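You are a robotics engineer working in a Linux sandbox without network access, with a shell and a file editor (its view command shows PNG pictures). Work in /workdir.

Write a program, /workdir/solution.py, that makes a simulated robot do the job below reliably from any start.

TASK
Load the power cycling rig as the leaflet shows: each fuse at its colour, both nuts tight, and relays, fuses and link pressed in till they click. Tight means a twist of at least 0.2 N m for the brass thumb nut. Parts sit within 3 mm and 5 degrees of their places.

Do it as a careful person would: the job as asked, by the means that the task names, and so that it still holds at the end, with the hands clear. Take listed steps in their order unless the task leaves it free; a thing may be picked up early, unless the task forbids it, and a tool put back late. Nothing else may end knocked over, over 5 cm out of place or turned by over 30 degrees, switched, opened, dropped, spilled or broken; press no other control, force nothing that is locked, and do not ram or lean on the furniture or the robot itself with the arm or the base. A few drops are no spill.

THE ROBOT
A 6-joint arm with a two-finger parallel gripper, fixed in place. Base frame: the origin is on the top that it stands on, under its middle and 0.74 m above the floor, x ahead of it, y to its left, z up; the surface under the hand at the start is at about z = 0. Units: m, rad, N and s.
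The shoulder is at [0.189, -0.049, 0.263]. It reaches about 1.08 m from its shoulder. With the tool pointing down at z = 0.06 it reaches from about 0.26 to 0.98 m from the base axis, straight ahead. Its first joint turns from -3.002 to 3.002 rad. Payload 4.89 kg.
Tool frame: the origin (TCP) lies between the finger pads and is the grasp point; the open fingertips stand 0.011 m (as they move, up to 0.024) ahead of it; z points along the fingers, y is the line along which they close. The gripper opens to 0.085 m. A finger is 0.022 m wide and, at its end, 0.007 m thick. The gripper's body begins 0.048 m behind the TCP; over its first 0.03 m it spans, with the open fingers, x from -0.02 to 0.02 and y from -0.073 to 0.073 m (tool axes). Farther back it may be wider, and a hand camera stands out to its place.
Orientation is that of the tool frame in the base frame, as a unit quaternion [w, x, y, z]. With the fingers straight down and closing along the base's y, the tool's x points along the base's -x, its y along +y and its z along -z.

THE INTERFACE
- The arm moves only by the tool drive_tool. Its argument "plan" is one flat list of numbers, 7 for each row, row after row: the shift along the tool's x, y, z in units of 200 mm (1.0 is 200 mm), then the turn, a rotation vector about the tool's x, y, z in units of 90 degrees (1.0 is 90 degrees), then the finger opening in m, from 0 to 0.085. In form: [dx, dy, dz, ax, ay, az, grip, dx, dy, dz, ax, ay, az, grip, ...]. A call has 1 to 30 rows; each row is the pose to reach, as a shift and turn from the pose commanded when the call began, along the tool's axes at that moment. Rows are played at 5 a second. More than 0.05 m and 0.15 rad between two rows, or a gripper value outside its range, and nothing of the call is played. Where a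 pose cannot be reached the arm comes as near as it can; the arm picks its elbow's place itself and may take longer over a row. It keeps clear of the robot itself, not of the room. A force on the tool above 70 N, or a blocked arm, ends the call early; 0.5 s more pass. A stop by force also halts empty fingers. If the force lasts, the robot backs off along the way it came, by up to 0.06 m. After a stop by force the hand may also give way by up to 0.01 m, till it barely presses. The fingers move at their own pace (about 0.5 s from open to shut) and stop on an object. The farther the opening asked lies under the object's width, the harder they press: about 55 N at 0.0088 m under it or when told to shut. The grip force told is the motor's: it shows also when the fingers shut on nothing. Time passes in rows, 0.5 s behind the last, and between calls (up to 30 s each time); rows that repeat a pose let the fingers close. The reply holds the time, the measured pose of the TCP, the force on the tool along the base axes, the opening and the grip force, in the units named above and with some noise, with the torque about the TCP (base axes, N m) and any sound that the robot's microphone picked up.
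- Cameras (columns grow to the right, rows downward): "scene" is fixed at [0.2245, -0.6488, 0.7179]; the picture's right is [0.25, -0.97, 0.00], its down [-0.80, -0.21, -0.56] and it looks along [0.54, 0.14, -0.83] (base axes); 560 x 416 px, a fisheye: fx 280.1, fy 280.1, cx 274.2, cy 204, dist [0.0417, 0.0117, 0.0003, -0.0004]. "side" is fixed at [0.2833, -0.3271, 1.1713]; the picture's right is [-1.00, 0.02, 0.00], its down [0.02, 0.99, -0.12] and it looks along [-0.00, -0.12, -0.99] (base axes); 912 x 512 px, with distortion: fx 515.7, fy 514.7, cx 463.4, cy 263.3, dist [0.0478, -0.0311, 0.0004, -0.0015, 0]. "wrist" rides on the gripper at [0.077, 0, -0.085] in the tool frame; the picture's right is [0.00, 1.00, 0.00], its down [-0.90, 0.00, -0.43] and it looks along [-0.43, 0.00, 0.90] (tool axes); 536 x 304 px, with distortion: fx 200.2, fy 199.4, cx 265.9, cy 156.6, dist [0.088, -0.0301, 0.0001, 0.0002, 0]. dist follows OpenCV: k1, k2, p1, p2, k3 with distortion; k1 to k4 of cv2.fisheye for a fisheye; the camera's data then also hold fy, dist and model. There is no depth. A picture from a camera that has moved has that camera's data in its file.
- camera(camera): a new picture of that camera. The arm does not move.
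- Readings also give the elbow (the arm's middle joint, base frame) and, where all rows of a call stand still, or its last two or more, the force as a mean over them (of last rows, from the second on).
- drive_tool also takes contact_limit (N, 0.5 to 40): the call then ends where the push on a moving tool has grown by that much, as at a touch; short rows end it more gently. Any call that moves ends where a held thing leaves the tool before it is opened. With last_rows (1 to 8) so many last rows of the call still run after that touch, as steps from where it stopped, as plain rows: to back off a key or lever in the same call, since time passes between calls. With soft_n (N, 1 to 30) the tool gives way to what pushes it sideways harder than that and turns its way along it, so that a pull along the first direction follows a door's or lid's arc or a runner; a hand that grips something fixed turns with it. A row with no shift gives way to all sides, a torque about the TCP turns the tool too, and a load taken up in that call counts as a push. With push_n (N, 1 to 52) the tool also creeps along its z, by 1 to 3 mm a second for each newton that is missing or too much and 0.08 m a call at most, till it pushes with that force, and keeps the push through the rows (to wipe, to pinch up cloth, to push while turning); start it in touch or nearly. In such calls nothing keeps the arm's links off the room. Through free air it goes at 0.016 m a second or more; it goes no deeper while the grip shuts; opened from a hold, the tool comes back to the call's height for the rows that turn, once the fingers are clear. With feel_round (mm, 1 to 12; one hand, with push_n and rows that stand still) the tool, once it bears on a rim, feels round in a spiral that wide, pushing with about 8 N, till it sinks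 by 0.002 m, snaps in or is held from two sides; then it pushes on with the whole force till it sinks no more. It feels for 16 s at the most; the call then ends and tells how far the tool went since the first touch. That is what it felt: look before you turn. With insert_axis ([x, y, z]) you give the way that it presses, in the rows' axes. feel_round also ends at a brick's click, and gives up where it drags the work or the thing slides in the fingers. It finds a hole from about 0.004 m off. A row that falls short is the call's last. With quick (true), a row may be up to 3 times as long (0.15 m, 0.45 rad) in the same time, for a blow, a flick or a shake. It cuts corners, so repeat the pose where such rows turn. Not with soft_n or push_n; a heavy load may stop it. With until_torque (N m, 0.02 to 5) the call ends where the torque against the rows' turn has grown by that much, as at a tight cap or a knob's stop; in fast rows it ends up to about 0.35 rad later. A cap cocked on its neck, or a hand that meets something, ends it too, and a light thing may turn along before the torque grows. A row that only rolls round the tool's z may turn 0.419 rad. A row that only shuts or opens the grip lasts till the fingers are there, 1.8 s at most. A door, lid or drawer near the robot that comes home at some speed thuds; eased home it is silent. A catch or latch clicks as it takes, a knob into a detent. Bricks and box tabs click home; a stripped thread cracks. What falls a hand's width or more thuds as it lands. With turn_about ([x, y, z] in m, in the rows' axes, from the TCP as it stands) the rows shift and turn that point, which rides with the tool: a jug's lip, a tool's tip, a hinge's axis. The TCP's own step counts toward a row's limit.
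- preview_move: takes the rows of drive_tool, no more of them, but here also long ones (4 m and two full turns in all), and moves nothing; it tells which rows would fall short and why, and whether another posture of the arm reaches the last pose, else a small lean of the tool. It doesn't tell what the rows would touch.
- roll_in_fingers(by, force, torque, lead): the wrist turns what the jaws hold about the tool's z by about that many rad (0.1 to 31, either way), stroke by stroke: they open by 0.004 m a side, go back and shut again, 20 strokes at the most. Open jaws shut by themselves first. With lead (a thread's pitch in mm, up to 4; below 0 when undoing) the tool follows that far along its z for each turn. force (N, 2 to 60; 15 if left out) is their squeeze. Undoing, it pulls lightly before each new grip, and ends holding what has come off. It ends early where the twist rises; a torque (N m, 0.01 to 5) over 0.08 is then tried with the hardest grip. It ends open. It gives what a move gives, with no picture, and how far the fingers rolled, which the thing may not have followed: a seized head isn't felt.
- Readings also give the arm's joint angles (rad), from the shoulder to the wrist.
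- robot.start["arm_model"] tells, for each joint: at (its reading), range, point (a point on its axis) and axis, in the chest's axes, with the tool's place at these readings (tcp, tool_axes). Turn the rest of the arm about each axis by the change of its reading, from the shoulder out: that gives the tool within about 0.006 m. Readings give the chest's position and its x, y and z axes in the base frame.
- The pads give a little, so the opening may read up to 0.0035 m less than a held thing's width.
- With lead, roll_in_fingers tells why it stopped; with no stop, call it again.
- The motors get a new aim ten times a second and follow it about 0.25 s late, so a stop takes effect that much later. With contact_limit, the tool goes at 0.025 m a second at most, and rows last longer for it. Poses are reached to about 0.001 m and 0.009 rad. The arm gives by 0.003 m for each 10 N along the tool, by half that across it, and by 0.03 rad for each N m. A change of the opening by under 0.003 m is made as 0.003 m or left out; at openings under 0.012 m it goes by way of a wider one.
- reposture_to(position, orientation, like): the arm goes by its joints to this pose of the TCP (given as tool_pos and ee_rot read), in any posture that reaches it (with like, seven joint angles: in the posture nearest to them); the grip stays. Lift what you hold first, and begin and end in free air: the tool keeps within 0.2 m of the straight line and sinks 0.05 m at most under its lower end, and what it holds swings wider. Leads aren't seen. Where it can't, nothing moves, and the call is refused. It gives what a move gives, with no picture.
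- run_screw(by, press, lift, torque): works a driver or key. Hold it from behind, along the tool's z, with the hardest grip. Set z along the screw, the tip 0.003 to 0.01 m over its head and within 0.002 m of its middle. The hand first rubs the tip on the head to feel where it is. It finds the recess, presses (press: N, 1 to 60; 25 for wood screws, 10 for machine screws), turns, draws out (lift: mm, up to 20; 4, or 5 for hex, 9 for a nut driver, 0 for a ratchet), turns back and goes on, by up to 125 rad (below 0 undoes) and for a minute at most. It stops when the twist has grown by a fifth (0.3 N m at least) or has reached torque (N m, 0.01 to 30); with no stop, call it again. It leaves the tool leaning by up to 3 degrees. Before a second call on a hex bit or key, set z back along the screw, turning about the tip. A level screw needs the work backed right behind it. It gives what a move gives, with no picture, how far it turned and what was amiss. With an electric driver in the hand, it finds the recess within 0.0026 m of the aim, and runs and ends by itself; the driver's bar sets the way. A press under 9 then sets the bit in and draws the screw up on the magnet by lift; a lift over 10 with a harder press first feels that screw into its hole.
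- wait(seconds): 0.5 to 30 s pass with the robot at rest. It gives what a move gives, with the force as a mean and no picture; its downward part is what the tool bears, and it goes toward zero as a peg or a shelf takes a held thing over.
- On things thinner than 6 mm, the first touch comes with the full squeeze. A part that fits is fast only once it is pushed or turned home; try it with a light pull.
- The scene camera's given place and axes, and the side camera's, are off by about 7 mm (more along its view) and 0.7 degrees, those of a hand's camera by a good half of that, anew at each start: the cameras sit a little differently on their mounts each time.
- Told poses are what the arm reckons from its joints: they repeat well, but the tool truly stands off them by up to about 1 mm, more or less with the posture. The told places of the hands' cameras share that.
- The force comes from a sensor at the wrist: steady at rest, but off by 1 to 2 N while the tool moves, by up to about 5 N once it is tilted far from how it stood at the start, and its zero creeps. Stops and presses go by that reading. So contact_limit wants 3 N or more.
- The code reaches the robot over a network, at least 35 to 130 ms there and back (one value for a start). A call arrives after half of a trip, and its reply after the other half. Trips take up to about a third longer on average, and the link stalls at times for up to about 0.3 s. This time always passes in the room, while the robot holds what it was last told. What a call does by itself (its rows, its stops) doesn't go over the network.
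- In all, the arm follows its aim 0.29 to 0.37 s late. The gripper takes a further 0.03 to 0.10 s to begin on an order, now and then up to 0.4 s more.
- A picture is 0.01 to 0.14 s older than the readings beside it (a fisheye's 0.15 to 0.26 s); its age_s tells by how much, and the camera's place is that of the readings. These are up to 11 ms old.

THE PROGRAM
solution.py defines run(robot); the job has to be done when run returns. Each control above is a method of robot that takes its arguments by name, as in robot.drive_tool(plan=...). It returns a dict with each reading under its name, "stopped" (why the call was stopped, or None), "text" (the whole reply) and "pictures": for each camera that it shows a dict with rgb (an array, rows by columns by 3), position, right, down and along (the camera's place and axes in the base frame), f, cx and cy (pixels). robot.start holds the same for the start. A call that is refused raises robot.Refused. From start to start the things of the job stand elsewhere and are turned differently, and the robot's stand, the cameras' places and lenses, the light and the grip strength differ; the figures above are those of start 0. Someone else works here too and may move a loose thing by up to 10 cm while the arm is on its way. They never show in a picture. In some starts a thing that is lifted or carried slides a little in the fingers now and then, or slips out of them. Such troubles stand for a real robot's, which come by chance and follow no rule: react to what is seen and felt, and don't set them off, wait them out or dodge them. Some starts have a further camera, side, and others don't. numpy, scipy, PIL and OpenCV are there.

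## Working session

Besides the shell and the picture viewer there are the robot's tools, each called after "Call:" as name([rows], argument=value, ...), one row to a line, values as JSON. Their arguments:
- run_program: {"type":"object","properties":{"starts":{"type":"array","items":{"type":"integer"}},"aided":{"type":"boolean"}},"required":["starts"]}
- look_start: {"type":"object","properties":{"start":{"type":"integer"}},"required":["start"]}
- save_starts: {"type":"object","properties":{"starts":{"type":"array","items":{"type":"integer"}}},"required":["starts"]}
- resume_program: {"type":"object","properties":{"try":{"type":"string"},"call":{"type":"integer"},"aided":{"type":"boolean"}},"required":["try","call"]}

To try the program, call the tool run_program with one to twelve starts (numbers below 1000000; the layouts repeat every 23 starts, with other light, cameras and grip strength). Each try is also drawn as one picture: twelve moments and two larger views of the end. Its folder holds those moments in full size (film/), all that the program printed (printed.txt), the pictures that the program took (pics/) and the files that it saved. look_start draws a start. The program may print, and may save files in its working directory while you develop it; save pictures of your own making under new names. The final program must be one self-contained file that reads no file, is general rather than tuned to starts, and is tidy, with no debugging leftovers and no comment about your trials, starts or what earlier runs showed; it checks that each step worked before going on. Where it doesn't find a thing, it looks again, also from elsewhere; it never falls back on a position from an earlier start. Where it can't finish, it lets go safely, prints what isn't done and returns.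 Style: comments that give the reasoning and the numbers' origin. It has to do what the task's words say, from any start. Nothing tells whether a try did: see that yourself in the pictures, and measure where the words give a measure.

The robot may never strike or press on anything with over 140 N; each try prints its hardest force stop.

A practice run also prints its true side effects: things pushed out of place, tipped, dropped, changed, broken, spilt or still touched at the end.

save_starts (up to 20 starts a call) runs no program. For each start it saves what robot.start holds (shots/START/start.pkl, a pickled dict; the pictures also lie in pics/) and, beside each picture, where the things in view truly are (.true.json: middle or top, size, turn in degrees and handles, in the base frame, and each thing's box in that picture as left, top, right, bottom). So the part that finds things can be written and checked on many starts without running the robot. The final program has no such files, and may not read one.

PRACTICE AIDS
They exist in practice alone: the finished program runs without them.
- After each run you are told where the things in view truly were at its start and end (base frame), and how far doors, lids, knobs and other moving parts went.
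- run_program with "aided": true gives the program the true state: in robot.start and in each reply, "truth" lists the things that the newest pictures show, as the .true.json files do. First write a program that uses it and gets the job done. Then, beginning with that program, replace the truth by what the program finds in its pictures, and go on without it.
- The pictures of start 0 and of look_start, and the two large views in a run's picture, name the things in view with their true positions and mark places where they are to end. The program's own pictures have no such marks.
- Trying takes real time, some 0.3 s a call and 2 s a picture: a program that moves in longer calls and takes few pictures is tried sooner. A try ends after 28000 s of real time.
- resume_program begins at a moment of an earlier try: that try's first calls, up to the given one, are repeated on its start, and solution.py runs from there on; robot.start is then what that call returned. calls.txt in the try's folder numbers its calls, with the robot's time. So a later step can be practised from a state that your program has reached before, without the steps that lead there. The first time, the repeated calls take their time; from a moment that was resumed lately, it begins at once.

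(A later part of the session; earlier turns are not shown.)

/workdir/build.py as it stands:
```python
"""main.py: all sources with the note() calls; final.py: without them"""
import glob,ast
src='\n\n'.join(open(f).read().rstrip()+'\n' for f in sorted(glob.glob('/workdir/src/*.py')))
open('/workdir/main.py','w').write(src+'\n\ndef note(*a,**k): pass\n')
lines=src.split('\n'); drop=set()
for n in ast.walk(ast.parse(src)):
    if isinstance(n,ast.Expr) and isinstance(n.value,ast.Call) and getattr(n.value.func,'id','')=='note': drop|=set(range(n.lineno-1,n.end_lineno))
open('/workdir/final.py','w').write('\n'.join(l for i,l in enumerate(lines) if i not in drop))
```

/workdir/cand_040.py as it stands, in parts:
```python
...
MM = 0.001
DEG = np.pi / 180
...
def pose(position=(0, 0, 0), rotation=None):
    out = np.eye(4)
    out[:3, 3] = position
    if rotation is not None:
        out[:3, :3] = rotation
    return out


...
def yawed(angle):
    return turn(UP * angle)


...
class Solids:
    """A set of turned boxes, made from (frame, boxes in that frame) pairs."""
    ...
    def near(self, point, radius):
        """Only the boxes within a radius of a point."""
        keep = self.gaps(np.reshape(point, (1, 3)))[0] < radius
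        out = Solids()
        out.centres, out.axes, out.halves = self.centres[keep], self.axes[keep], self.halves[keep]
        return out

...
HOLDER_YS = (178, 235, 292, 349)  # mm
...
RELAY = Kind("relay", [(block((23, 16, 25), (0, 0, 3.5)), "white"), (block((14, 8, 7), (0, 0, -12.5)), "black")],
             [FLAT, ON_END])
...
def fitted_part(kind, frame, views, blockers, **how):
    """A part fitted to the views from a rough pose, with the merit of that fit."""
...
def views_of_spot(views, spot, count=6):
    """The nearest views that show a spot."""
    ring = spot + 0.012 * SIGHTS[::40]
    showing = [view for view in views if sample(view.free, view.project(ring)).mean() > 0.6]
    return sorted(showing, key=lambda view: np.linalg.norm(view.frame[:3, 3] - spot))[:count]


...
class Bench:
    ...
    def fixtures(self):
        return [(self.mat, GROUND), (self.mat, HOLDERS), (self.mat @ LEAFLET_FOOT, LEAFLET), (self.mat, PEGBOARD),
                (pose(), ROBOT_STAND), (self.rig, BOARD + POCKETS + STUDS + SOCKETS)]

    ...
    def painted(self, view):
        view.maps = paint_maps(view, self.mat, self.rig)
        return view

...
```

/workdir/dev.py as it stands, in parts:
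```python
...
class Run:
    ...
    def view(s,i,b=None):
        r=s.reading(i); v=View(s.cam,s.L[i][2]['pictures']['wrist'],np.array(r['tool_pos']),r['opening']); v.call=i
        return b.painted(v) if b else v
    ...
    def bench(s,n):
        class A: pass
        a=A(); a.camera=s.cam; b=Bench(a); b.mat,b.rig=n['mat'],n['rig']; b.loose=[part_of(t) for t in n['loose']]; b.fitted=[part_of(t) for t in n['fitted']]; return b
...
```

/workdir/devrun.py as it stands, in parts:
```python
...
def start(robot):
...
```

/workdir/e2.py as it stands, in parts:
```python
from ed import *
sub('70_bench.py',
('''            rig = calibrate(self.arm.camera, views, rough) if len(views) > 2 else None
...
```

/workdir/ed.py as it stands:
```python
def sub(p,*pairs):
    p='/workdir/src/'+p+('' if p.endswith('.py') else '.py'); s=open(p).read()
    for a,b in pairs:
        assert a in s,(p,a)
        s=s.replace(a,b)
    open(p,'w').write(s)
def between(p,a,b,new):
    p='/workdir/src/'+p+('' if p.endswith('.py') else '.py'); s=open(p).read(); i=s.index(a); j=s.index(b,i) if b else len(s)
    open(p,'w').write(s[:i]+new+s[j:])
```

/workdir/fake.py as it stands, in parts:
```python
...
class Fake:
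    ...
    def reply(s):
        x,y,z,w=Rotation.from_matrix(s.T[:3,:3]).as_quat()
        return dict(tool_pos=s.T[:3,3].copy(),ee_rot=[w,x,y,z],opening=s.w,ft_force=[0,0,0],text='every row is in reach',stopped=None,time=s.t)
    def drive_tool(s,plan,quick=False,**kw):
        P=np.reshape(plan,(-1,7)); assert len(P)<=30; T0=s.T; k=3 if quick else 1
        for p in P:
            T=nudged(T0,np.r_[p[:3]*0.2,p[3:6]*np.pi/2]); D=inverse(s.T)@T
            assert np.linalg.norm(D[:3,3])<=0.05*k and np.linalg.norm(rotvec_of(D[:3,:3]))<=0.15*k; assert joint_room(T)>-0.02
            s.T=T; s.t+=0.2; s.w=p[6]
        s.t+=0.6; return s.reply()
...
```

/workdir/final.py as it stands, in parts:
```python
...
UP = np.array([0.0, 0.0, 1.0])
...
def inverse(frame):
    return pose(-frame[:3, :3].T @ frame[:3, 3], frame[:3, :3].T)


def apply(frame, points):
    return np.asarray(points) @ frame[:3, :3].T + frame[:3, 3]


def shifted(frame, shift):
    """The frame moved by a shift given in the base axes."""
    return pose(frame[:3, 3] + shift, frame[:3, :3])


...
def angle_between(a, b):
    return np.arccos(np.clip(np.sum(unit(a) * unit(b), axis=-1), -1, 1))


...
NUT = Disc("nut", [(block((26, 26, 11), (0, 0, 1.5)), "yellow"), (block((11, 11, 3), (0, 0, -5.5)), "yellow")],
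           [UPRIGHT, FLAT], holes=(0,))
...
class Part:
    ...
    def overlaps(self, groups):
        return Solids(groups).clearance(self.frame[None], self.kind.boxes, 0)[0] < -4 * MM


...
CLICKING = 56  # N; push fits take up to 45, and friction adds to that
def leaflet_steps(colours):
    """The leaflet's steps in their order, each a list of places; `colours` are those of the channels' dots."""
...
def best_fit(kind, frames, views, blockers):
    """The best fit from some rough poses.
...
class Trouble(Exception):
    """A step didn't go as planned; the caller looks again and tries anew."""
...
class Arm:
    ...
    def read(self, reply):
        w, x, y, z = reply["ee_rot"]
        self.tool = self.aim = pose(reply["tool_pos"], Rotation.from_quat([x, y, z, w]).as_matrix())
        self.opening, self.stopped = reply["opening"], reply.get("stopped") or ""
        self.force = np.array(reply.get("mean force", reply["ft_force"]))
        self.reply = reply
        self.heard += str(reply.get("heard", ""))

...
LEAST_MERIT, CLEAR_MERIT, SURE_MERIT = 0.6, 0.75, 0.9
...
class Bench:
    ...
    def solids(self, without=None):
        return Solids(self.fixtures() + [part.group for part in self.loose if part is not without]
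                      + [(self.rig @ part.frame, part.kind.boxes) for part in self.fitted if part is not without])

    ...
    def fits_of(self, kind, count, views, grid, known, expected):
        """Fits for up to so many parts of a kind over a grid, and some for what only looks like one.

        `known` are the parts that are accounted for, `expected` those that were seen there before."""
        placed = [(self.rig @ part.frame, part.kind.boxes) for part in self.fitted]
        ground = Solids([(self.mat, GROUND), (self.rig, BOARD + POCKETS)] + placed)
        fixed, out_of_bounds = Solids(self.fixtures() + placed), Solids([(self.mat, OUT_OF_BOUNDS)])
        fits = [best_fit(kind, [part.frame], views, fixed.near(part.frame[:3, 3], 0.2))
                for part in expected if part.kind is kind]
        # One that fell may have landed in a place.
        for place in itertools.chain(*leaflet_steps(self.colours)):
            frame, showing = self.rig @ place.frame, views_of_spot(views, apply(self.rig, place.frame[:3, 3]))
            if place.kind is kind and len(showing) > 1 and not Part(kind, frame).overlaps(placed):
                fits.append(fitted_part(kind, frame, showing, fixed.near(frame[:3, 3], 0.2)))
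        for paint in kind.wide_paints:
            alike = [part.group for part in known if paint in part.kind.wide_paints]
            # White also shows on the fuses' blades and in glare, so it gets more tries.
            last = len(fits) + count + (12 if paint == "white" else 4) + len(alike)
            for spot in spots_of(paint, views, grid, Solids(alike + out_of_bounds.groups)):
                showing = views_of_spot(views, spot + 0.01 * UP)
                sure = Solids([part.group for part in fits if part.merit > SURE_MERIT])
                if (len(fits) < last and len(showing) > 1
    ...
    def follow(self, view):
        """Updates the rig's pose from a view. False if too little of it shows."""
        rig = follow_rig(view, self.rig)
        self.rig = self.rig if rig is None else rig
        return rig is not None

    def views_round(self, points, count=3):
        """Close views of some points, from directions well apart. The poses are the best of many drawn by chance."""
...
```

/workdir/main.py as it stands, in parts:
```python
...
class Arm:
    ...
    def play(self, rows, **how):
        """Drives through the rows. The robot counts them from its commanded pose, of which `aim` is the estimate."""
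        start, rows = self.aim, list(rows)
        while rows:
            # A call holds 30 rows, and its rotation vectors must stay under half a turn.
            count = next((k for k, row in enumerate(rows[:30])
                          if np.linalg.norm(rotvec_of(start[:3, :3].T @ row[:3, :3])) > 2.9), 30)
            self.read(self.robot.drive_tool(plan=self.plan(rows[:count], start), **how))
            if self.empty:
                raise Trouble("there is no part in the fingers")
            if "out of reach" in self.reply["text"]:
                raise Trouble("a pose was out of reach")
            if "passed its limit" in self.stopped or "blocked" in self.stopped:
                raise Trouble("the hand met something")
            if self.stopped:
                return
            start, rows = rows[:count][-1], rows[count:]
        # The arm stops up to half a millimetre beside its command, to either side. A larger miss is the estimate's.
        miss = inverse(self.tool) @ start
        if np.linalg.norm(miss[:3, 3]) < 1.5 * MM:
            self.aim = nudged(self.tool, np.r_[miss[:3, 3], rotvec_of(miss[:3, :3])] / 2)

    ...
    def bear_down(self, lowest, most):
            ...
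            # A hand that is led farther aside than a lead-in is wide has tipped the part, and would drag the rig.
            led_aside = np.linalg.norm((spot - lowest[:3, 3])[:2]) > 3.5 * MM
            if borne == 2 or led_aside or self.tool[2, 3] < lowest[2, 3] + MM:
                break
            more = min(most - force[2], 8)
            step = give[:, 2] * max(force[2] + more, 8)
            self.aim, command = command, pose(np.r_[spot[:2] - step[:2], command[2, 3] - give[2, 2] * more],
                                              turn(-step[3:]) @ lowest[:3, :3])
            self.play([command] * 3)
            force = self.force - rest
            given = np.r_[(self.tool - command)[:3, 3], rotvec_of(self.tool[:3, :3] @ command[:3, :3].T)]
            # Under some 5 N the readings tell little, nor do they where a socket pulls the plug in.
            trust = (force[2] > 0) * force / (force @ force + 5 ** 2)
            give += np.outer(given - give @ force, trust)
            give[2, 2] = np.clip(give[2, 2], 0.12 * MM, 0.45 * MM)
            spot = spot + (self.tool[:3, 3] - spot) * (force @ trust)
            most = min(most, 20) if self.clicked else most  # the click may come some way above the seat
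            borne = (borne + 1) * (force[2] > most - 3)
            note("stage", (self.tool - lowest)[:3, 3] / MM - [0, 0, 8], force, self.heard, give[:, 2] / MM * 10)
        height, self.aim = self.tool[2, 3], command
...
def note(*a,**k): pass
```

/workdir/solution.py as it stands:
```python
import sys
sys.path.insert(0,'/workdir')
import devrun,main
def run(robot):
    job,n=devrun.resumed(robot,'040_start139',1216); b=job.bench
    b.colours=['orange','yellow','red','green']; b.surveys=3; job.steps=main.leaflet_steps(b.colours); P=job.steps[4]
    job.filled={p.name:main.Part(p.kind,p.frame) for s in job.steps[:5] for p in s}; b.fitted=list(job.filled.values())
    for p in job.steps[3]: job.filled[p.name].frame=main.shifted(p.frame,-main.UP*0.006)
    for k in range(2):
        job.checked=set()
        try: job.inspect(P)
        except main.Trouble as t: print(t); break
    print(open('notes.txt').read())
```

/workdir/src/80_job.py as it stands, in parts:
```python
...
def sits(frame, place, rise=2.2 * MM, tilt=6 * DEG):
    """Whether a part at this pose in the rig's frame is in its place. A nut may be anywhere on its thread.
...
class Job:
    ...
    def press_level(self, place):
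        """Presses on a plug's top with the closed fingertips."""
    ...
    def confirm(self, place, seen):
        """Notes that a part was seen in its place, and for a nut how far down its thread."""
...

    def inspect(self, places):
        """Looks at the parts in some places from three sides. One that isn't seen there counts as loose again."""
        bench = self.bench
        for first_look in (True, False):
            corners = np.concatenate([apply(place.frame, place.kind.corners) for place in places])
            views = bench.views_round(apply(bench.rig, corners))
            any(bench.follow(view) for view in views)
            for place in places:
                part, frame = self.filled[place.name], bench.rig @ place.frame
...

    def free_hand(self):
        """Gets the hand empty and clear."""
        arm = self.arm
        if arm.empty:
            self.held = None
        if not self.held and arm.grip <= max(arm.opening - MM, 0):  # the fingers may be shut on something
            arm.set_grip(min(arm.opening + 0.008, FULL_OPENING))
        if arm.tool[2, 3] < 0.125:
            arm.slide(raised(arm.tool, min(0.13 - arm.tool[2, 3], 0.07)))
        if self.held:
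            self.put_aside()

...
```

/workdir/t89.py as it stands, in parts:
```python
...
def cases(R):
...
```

```bash
cd /workdir && cp cand_040.py solution.py; export OMP_NUM_THREADS=1 OPENBLAS_NUM_THREADS=1; cat > t92.py <<'E'
from t89 import *
for run in ('040_start139','040_start1220','040_start2011','040_start143','040_start2036','040_start2066'):
    R=Run(run); s=''
    for n,what,pics,frame,real in cases(R):
        b=R.bench(n); V=[R.view(c) for c in pics]; S=Solids(b.fixtures()); o=[]
        for y in HOLDER_YS:
            f=b.mat@pose(np.array([100,y,26])*MM,yawed(90*DEG)); sh=views_of_spot(V,f[:3,3])
            if len(sh)<2: continue
            p=fitted_part(RELAY,f,[v if v.maps else b.painted(v) for v in sh],S.near(f[:3,3],0.2)); good=any(np.linalg.norm((p.frame-g)[:3,3])<0.005 for g in real)
            if good or p.merit>0.35: o.append('%s%.2f'%('' if good else 'g',p.merit))
        if o: s+=' | %d%s '%(n['call'],what[0])+' '.join(o)
    print(run,s,flush=True)
E
time python3 t92.py
```

```text
040_start139  | 120s g0.36 | 778s g0.42 | 851l g0.36 g0.37 | 980s g0.37 | 1038s g0.37 | 1047c g0.38 | 1273c g0.36
040_start1220 
040_start2011  | 50s 0.78 | 128s 0.70 | 306s 0.80 | 644s 0.71 | 817s 0.74 | 827l g0.41 | 883s 0.71 | 945s 0.76 | 1016s 0.78 | 1025c 0.72
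040_start143  | 50s 0.83 | 238s 0.90 | 630c 0.81
040_start2036  | 50s 0.79 | 517c 0.75
040_start2066  | 50s 0.90 0.92 | 490s 0.88 0.85 | 618c 0.88 0.93 | 652c 0.84
real	0m38.011s
user	0m38.037s
sys	0m1.817s
```

```bash
cd /workdir && export OMP_NUM_THREADS=1 OPENBLAS_NUM_THREADS=1; python3 - <<'E'
from ed import *
sub('70_bench',('''        # One that fell may have landed in a place.
        for place in itertools.chain(*leaflet_steps(self.colours)):
            frame, showing = self.rig @ place.frame, views_of_spot(views, apply(self.rig, place.frame[:3, 3]))
            if place.kind is kind and len(showing) > 1 and not Part(kind, frame).overlaps(placed):
''','''        # One that fell may have landed in a place, and a relay that stands in its holder shows little against the mat.
        seats = [self.rig @ place.frame for step in leaflet_steps(self.colours) for place in step if place.kind is kind]
        seats += [self.mat @ pose(np.array([100, y, 26]) * MM, yawed(90 * DEG)) for y in HOLDER_YS if kind is RELAY]
        for frame in seats:
            showing = views_of_spot(views, frame[:3, 3])
            if len(showing) > 1 and not Part(kind, frame).overlaps(placed):
'''))
s=open('src/80_job.py').read(); a=s.index('    def inspect(self'); b=s.index('    def free_hand')
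s=s[:a]+'''    def judge(self, place, views, first_look):
        """Confirms a part that the views show in its place. A plug can click while tilted; that is pressed level."""
        bench, part, frame = self.bench, self.filled[place.name], self.bench.rig @ place.frame
        rises = (1, -1.5, -4, -6) if place.kind is NUT else (0, 3, 6)  # mm; along the thread, or up to the rim
        guesses = [shifted(frame, UP * rise * MM) for rise in rises] + [frame @ pose(rotation=UPSIDE_DOWN)]
        seen = best_fit(part.kind, guesses, views, bench.solids(without=part))
        in_rig = inverse(bench.rig) @ seen.frame
        note("inspect", place.name, seen.merit, (seen.frame - frame)[:3, 3] / MM,
             angle_between(seen.frame[:3, 2], UP) / DEG, keep=(seen, views))
        # Pictures tell a tilt to about 2 degrees, so half of the 5 that the task allows is reason enough.
        askew = sits(in_rig, place, 4 * MM, 15 * DEG) and not sits(in_rig, place, MM, 2.5 * DEG)
        if askew and first_look and place.push == CLICKING:
            self.press_level(place)
            return
        if seen.merit < CLEAR_MERIT and not sits(in_rig, place):
            # Such a fit can't overrule the hand, which felt the part go home, if that suits the views too.
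            seen = fitted_part(part.kind, bench.rig @ part.frame, views, bench.solids(without=part))
        if seen.merit > 0.45 and sits(inverse(bench.rig) @ seen.frame, place):
            self.confirm(place, seen)

    def inspect(self, places):
        """Looks at the parts in some places from three sides. One that isn't seen there counts as loose again."""
        bench = self.bench
        for first_look in (True, False):
            corners = np.concatenate([apply(place.frame, place.kind.corners) for place in places])
            views = bench.views_round(apply(bench.rig, corners))
            any(bench.follow(view) for view in views)
            for place in places:
                self.judge(place, views, first_look)
            places = [place for place in places if place.name not in self.checked]
            if not places:
                return
        for place in places:
            bench.fitted.remove(self.filled.pop(place.name))
            self.tight &= place.kind is not NUT
        raise Trouble(f"{places[0].name} isn't in its place")

'''+s[b:]
open('src/80_job.py','w').write(s)
E
python3 build.py; awk 'length>120' final.py
cat > solution.py <<'E'
import numpy as np
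def run(robot):
    print(robot.start['text'][:1500]); robot.camera(camera='wrist')
    g=robot.start['opening']
    r=robot.drive_tool(plan=[0,0,-0.125,0,0,0,0]*3); print(r['tool_pos'],r['opening']); robot.camera(camera='wrist')
E
```

```text
(no output)
```

Call:
resume_program(try="033_start143", call=574)

```text
start 143: the program ran to its end; ended at 1082 s after 3 calls; force stops 1, the hardest at 70 N; side effects: pc relay3 is still touched; picture: runs/042_start143/film.png
truly, at the start (base frame, m): test module middle [0.344, -0.879, 0.015], turned -66.0 degrees; heat sink middle [0.367, -0.792, 0.019], turned -114.0 degrees; test module middle [0.376, -0.725, 0.015], turned -88.0 degrees; heat sink middle [0.432, -0.775, 0.019], turned 180.0 degrees; test module middle [0.478, -0.861, 0.015], turned -126.0 degrees; heat sink middle [0.509, -0.741, 0.019], turned 63.0 degrees; test module middle [0.549, -0.918, 0.013], turned 167.0 degrees; heat sink middle [0.426, -0.926, 0.018], turned -97.0 degrees; clamp bar middle [0.464, -0.54, 0.021], turned 90.0 degrees; plug-in relay middle [0.407, -0.372, 0.016], turned -118.0 degrees; orange fuse middle [0.531, -0.222, 0.012], turned 73.0 degrees; plug-in relay middle [0.395, -0.275, 0.016], turned -121.0 degrees; yellow fuse middle [0.525, -0.355, 0.012], turned -2.0 degrees; plug-in relay middle [0.445, -0.248, 0.026], turned 90.0 degrees; red fuse middle [0.527, -0.157, 0.012], turned 134.0 degrees; plug-in relay middle [0.381, -0.147, 0.012], turned 118.0 degrees
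truly, at the end (base frame, m): test module middle [0.299, -0.567, 0.043], turned -90.0 degrees; heat sink middle [0.299, -0.624, 0.061], turned 90.0 degrees; test module middle [0.298, -0.623, 0.043], turned -90.0 degrees; heat sink middle [0.299, -0.512, 0.061], turned 89.0 degrees; test module middle [0.299, -0.512, 0.043], turned 90.0 degrees; heat sink middle [0.299, -0.568, 0.061], turned 90.0 degrees; test module middle [0.3, -0.456, 0.043], turned 90.0 degrees; heat sink middle [0.299, -0.456, 0.06], turned 90.0 degrees; clamp bar middle [0.298, -0.539, 0.077], turned -90.0 degrees; plug-in relay middle [0.407, -0.372, 0.016], turned -118.0 degrees; orange fuse middle [0.531, -0.222, 0.012], turned 73.0 degrees; plug-in relay middle [0.395, -0.275, 0.016], turned -121.0 degrees; yellow fuse middle [0.525, -0.355, 0.012], turned -2.0 degrees; plug-in relay middle [0.351, -0.62, 0.072], turned 90.0 degrees; red fuse middle [0.527, -0.154, 0.011], turned 134.0 degrees; plug-in relay middle [0.381, -0.145, 0.012], turned 117.0 degrees
time: 1079.0
tool_pos: [0.3507, -0.6216, 0.0684]
ee_rot: [0.032, 0.707, 0.706, -0.032]
ft_force: [0.1, -1.3, 1.0]
mean force: [1.01, -2.19, 47.23]
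wrist_torque: [-0.05, -0.1, 0.04]
opening: 0.0159
grip_force: 64.0
joint angles: [-1.321, 0.721, 0.0, 1.651, 2.459, 1.593, 0.25]
elbow: [0.136, -0.2702, 0.5821]
joints allow a turn about the tool's z of: [2.793, -3.316]
chest position: [-0.0001, -0.0002, 0.2631]
chest axes: [[1.0, 0.0, 0.0], [0.0, 1.0, 0.0], [0.0, 0.0, 1.0]]
heard: snap
stops so far: 1, the hardest at 70 N
stopped in row 3: the force on the tool passed its limit at 70 N (the readings are from after the stop); the commanded pose is now the measured one
[0.3506, -0.6182, 0.0909] 0.0159
```

```bash
cd /workdir && export OMP_NUM_THREADS=1 OPENBLAS_NUM_THREADS=1; python3 - <<'E'
from ed import *
sub('60_arm',('''            if "passed its limit" in self.stopped or "blocked" in self.stopped:
''','''            # A plug that snaps in under a hard push strikes its seat, which may stop the arm too.
            if ("passed its limit" in self.stopped or "blocked" in self.stopped) and "snap" not in self.reply["text"]:
'''),('''            self.play([command] * 3)
''','''            self.play([command] * 3)
            if self.stopped:
                return self.tool[2, 3]
'''))
E
python3 build.py; awk 'length>120' final.py; python3 -m pyflakes final.py 2>&1 | head; cat src/00_head.py; cp final.py solution.py; cp final.py cand_043.py; rm -rf src_043; cp -r src src_043; cp main.py main_043.py; wc final.py
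```

```text
python3.13: No module named pyflakes
"""Load the power cycling rig as its leaflet shows.

Only the hand camera is used. The vias on the rig's board give the rig's pose and the camera's own mount; the parts
are found by fitting box models to their paints and edges in several views. Each part is taken with a grasp that
also has room at its place, at need by way of a free spot on the mat, lowered by touch and pushed home. Each of the
leaflet's steps is looked over before the next begins. After any setback the hand is emptied, everything is looked
at afresh, and the work goes on from what is seen.
"""
import collections
import functools
import itertools

import cv2
import numpy as np
from scipy.optimize import least_squares
from scipy.spatial.transform import Rotation

MM = 0.001
DEG = np.pi / 180
UP = np.array([0.0, 0.0, 1.0])


# ---------------------------------------------------------------- poses (4 x 4)

def pose(position=(0, 0, 0), rotation=None):
    out = np.eye(4)
    out[:3, 3] = position
    if rotation is not None:
        out[:3, :3] = rotation
    return out


def turn(rotvec):
    return cv2.Rodrigues(np.asarray(rotvec, float))[0]


def rotvec_of(rotation):
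    return Rotation.from_matrix(rotation).as_rotvec()


def yawed(angle):
    return turn(UP * angle)


def inverse(frame):
    return pose(-frame[:3, :3].T @ frame[:3, 3], frame[:3, :3].T)


def apply(frame, points):
    return np.asarray(points) @ frame[:3, :3].T + frame[:3, 3]


def shifted(frame, shift):
    """The frame moved by a shift given in the base axes."""
    return pose(frame[:3, 3] + shift, frame[:3, :3])


def nudged(frame, step):
    """The frame moved by a shift and a rotation vector given in its own axes."""
    return frame @ pose(step[:3], turn(step[3:]))


def unit(vectors):
    return vectors / np.maximum(np.linalg.norm(vectors, axis=-1, keepdims=True), 1e-12)


def angle_between(a, b):
    return np.arccos(np.clip(np.sum(unit(a) * unit(b), axis=-1), -1, 1))


def swing(a, b):
    """Rotation vector of the shortest turn from direction a to direction b."""
    return unit(np.cross(a, b)) * angle_between(a, b)


def facing_down(yaw, pitch=0.0, roll=0.0):
    """Tool axes with the camera's side towards `yaw`; a positive pitch raises the camera."""
    return yawed(yaw) @ np.diag([1.0, -1.0, -1.0]) @ turn([0, pitch, 0]) @ turn([roll, 0, 0])
  1998  14525 110102 final.py
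```

```bash
cd /workdir && ls shots | sort -n | awk '$1<1000' | tr '\n' ' '; echo; ls runs | sed 's/.*start//' | sort -nu | tr '\n' ' '; echo; cmp solution.py final.py && grep -c "note(" solution.py; python3 -c "import solution"; df -h /workdir | tail -1
```

```text
0 1 2 3 4 5 6 7 8 9 10 11 12 13 14 15 16 17 18 19 20 21 22 139 
0 5 13 15 23 24 25 26 27 28 29 30 31 32 33 34 35 37 38 39 40 41 42 43 44 45 46 47 48 49 50 52 53 54 55 56 57 58 59 60 61 62 63 64 65 66 69 70 71 74 82 85 88 89 90 93 97 99 100 101 103 104 115 117 118 119 120 121 125 129 130 132 133 137 139 140 143 145 147 148 150 152 153 155 157 159 1220 2011 2036 2066 
0
/dev/vda        252G  4.0G   78G   5% /
```

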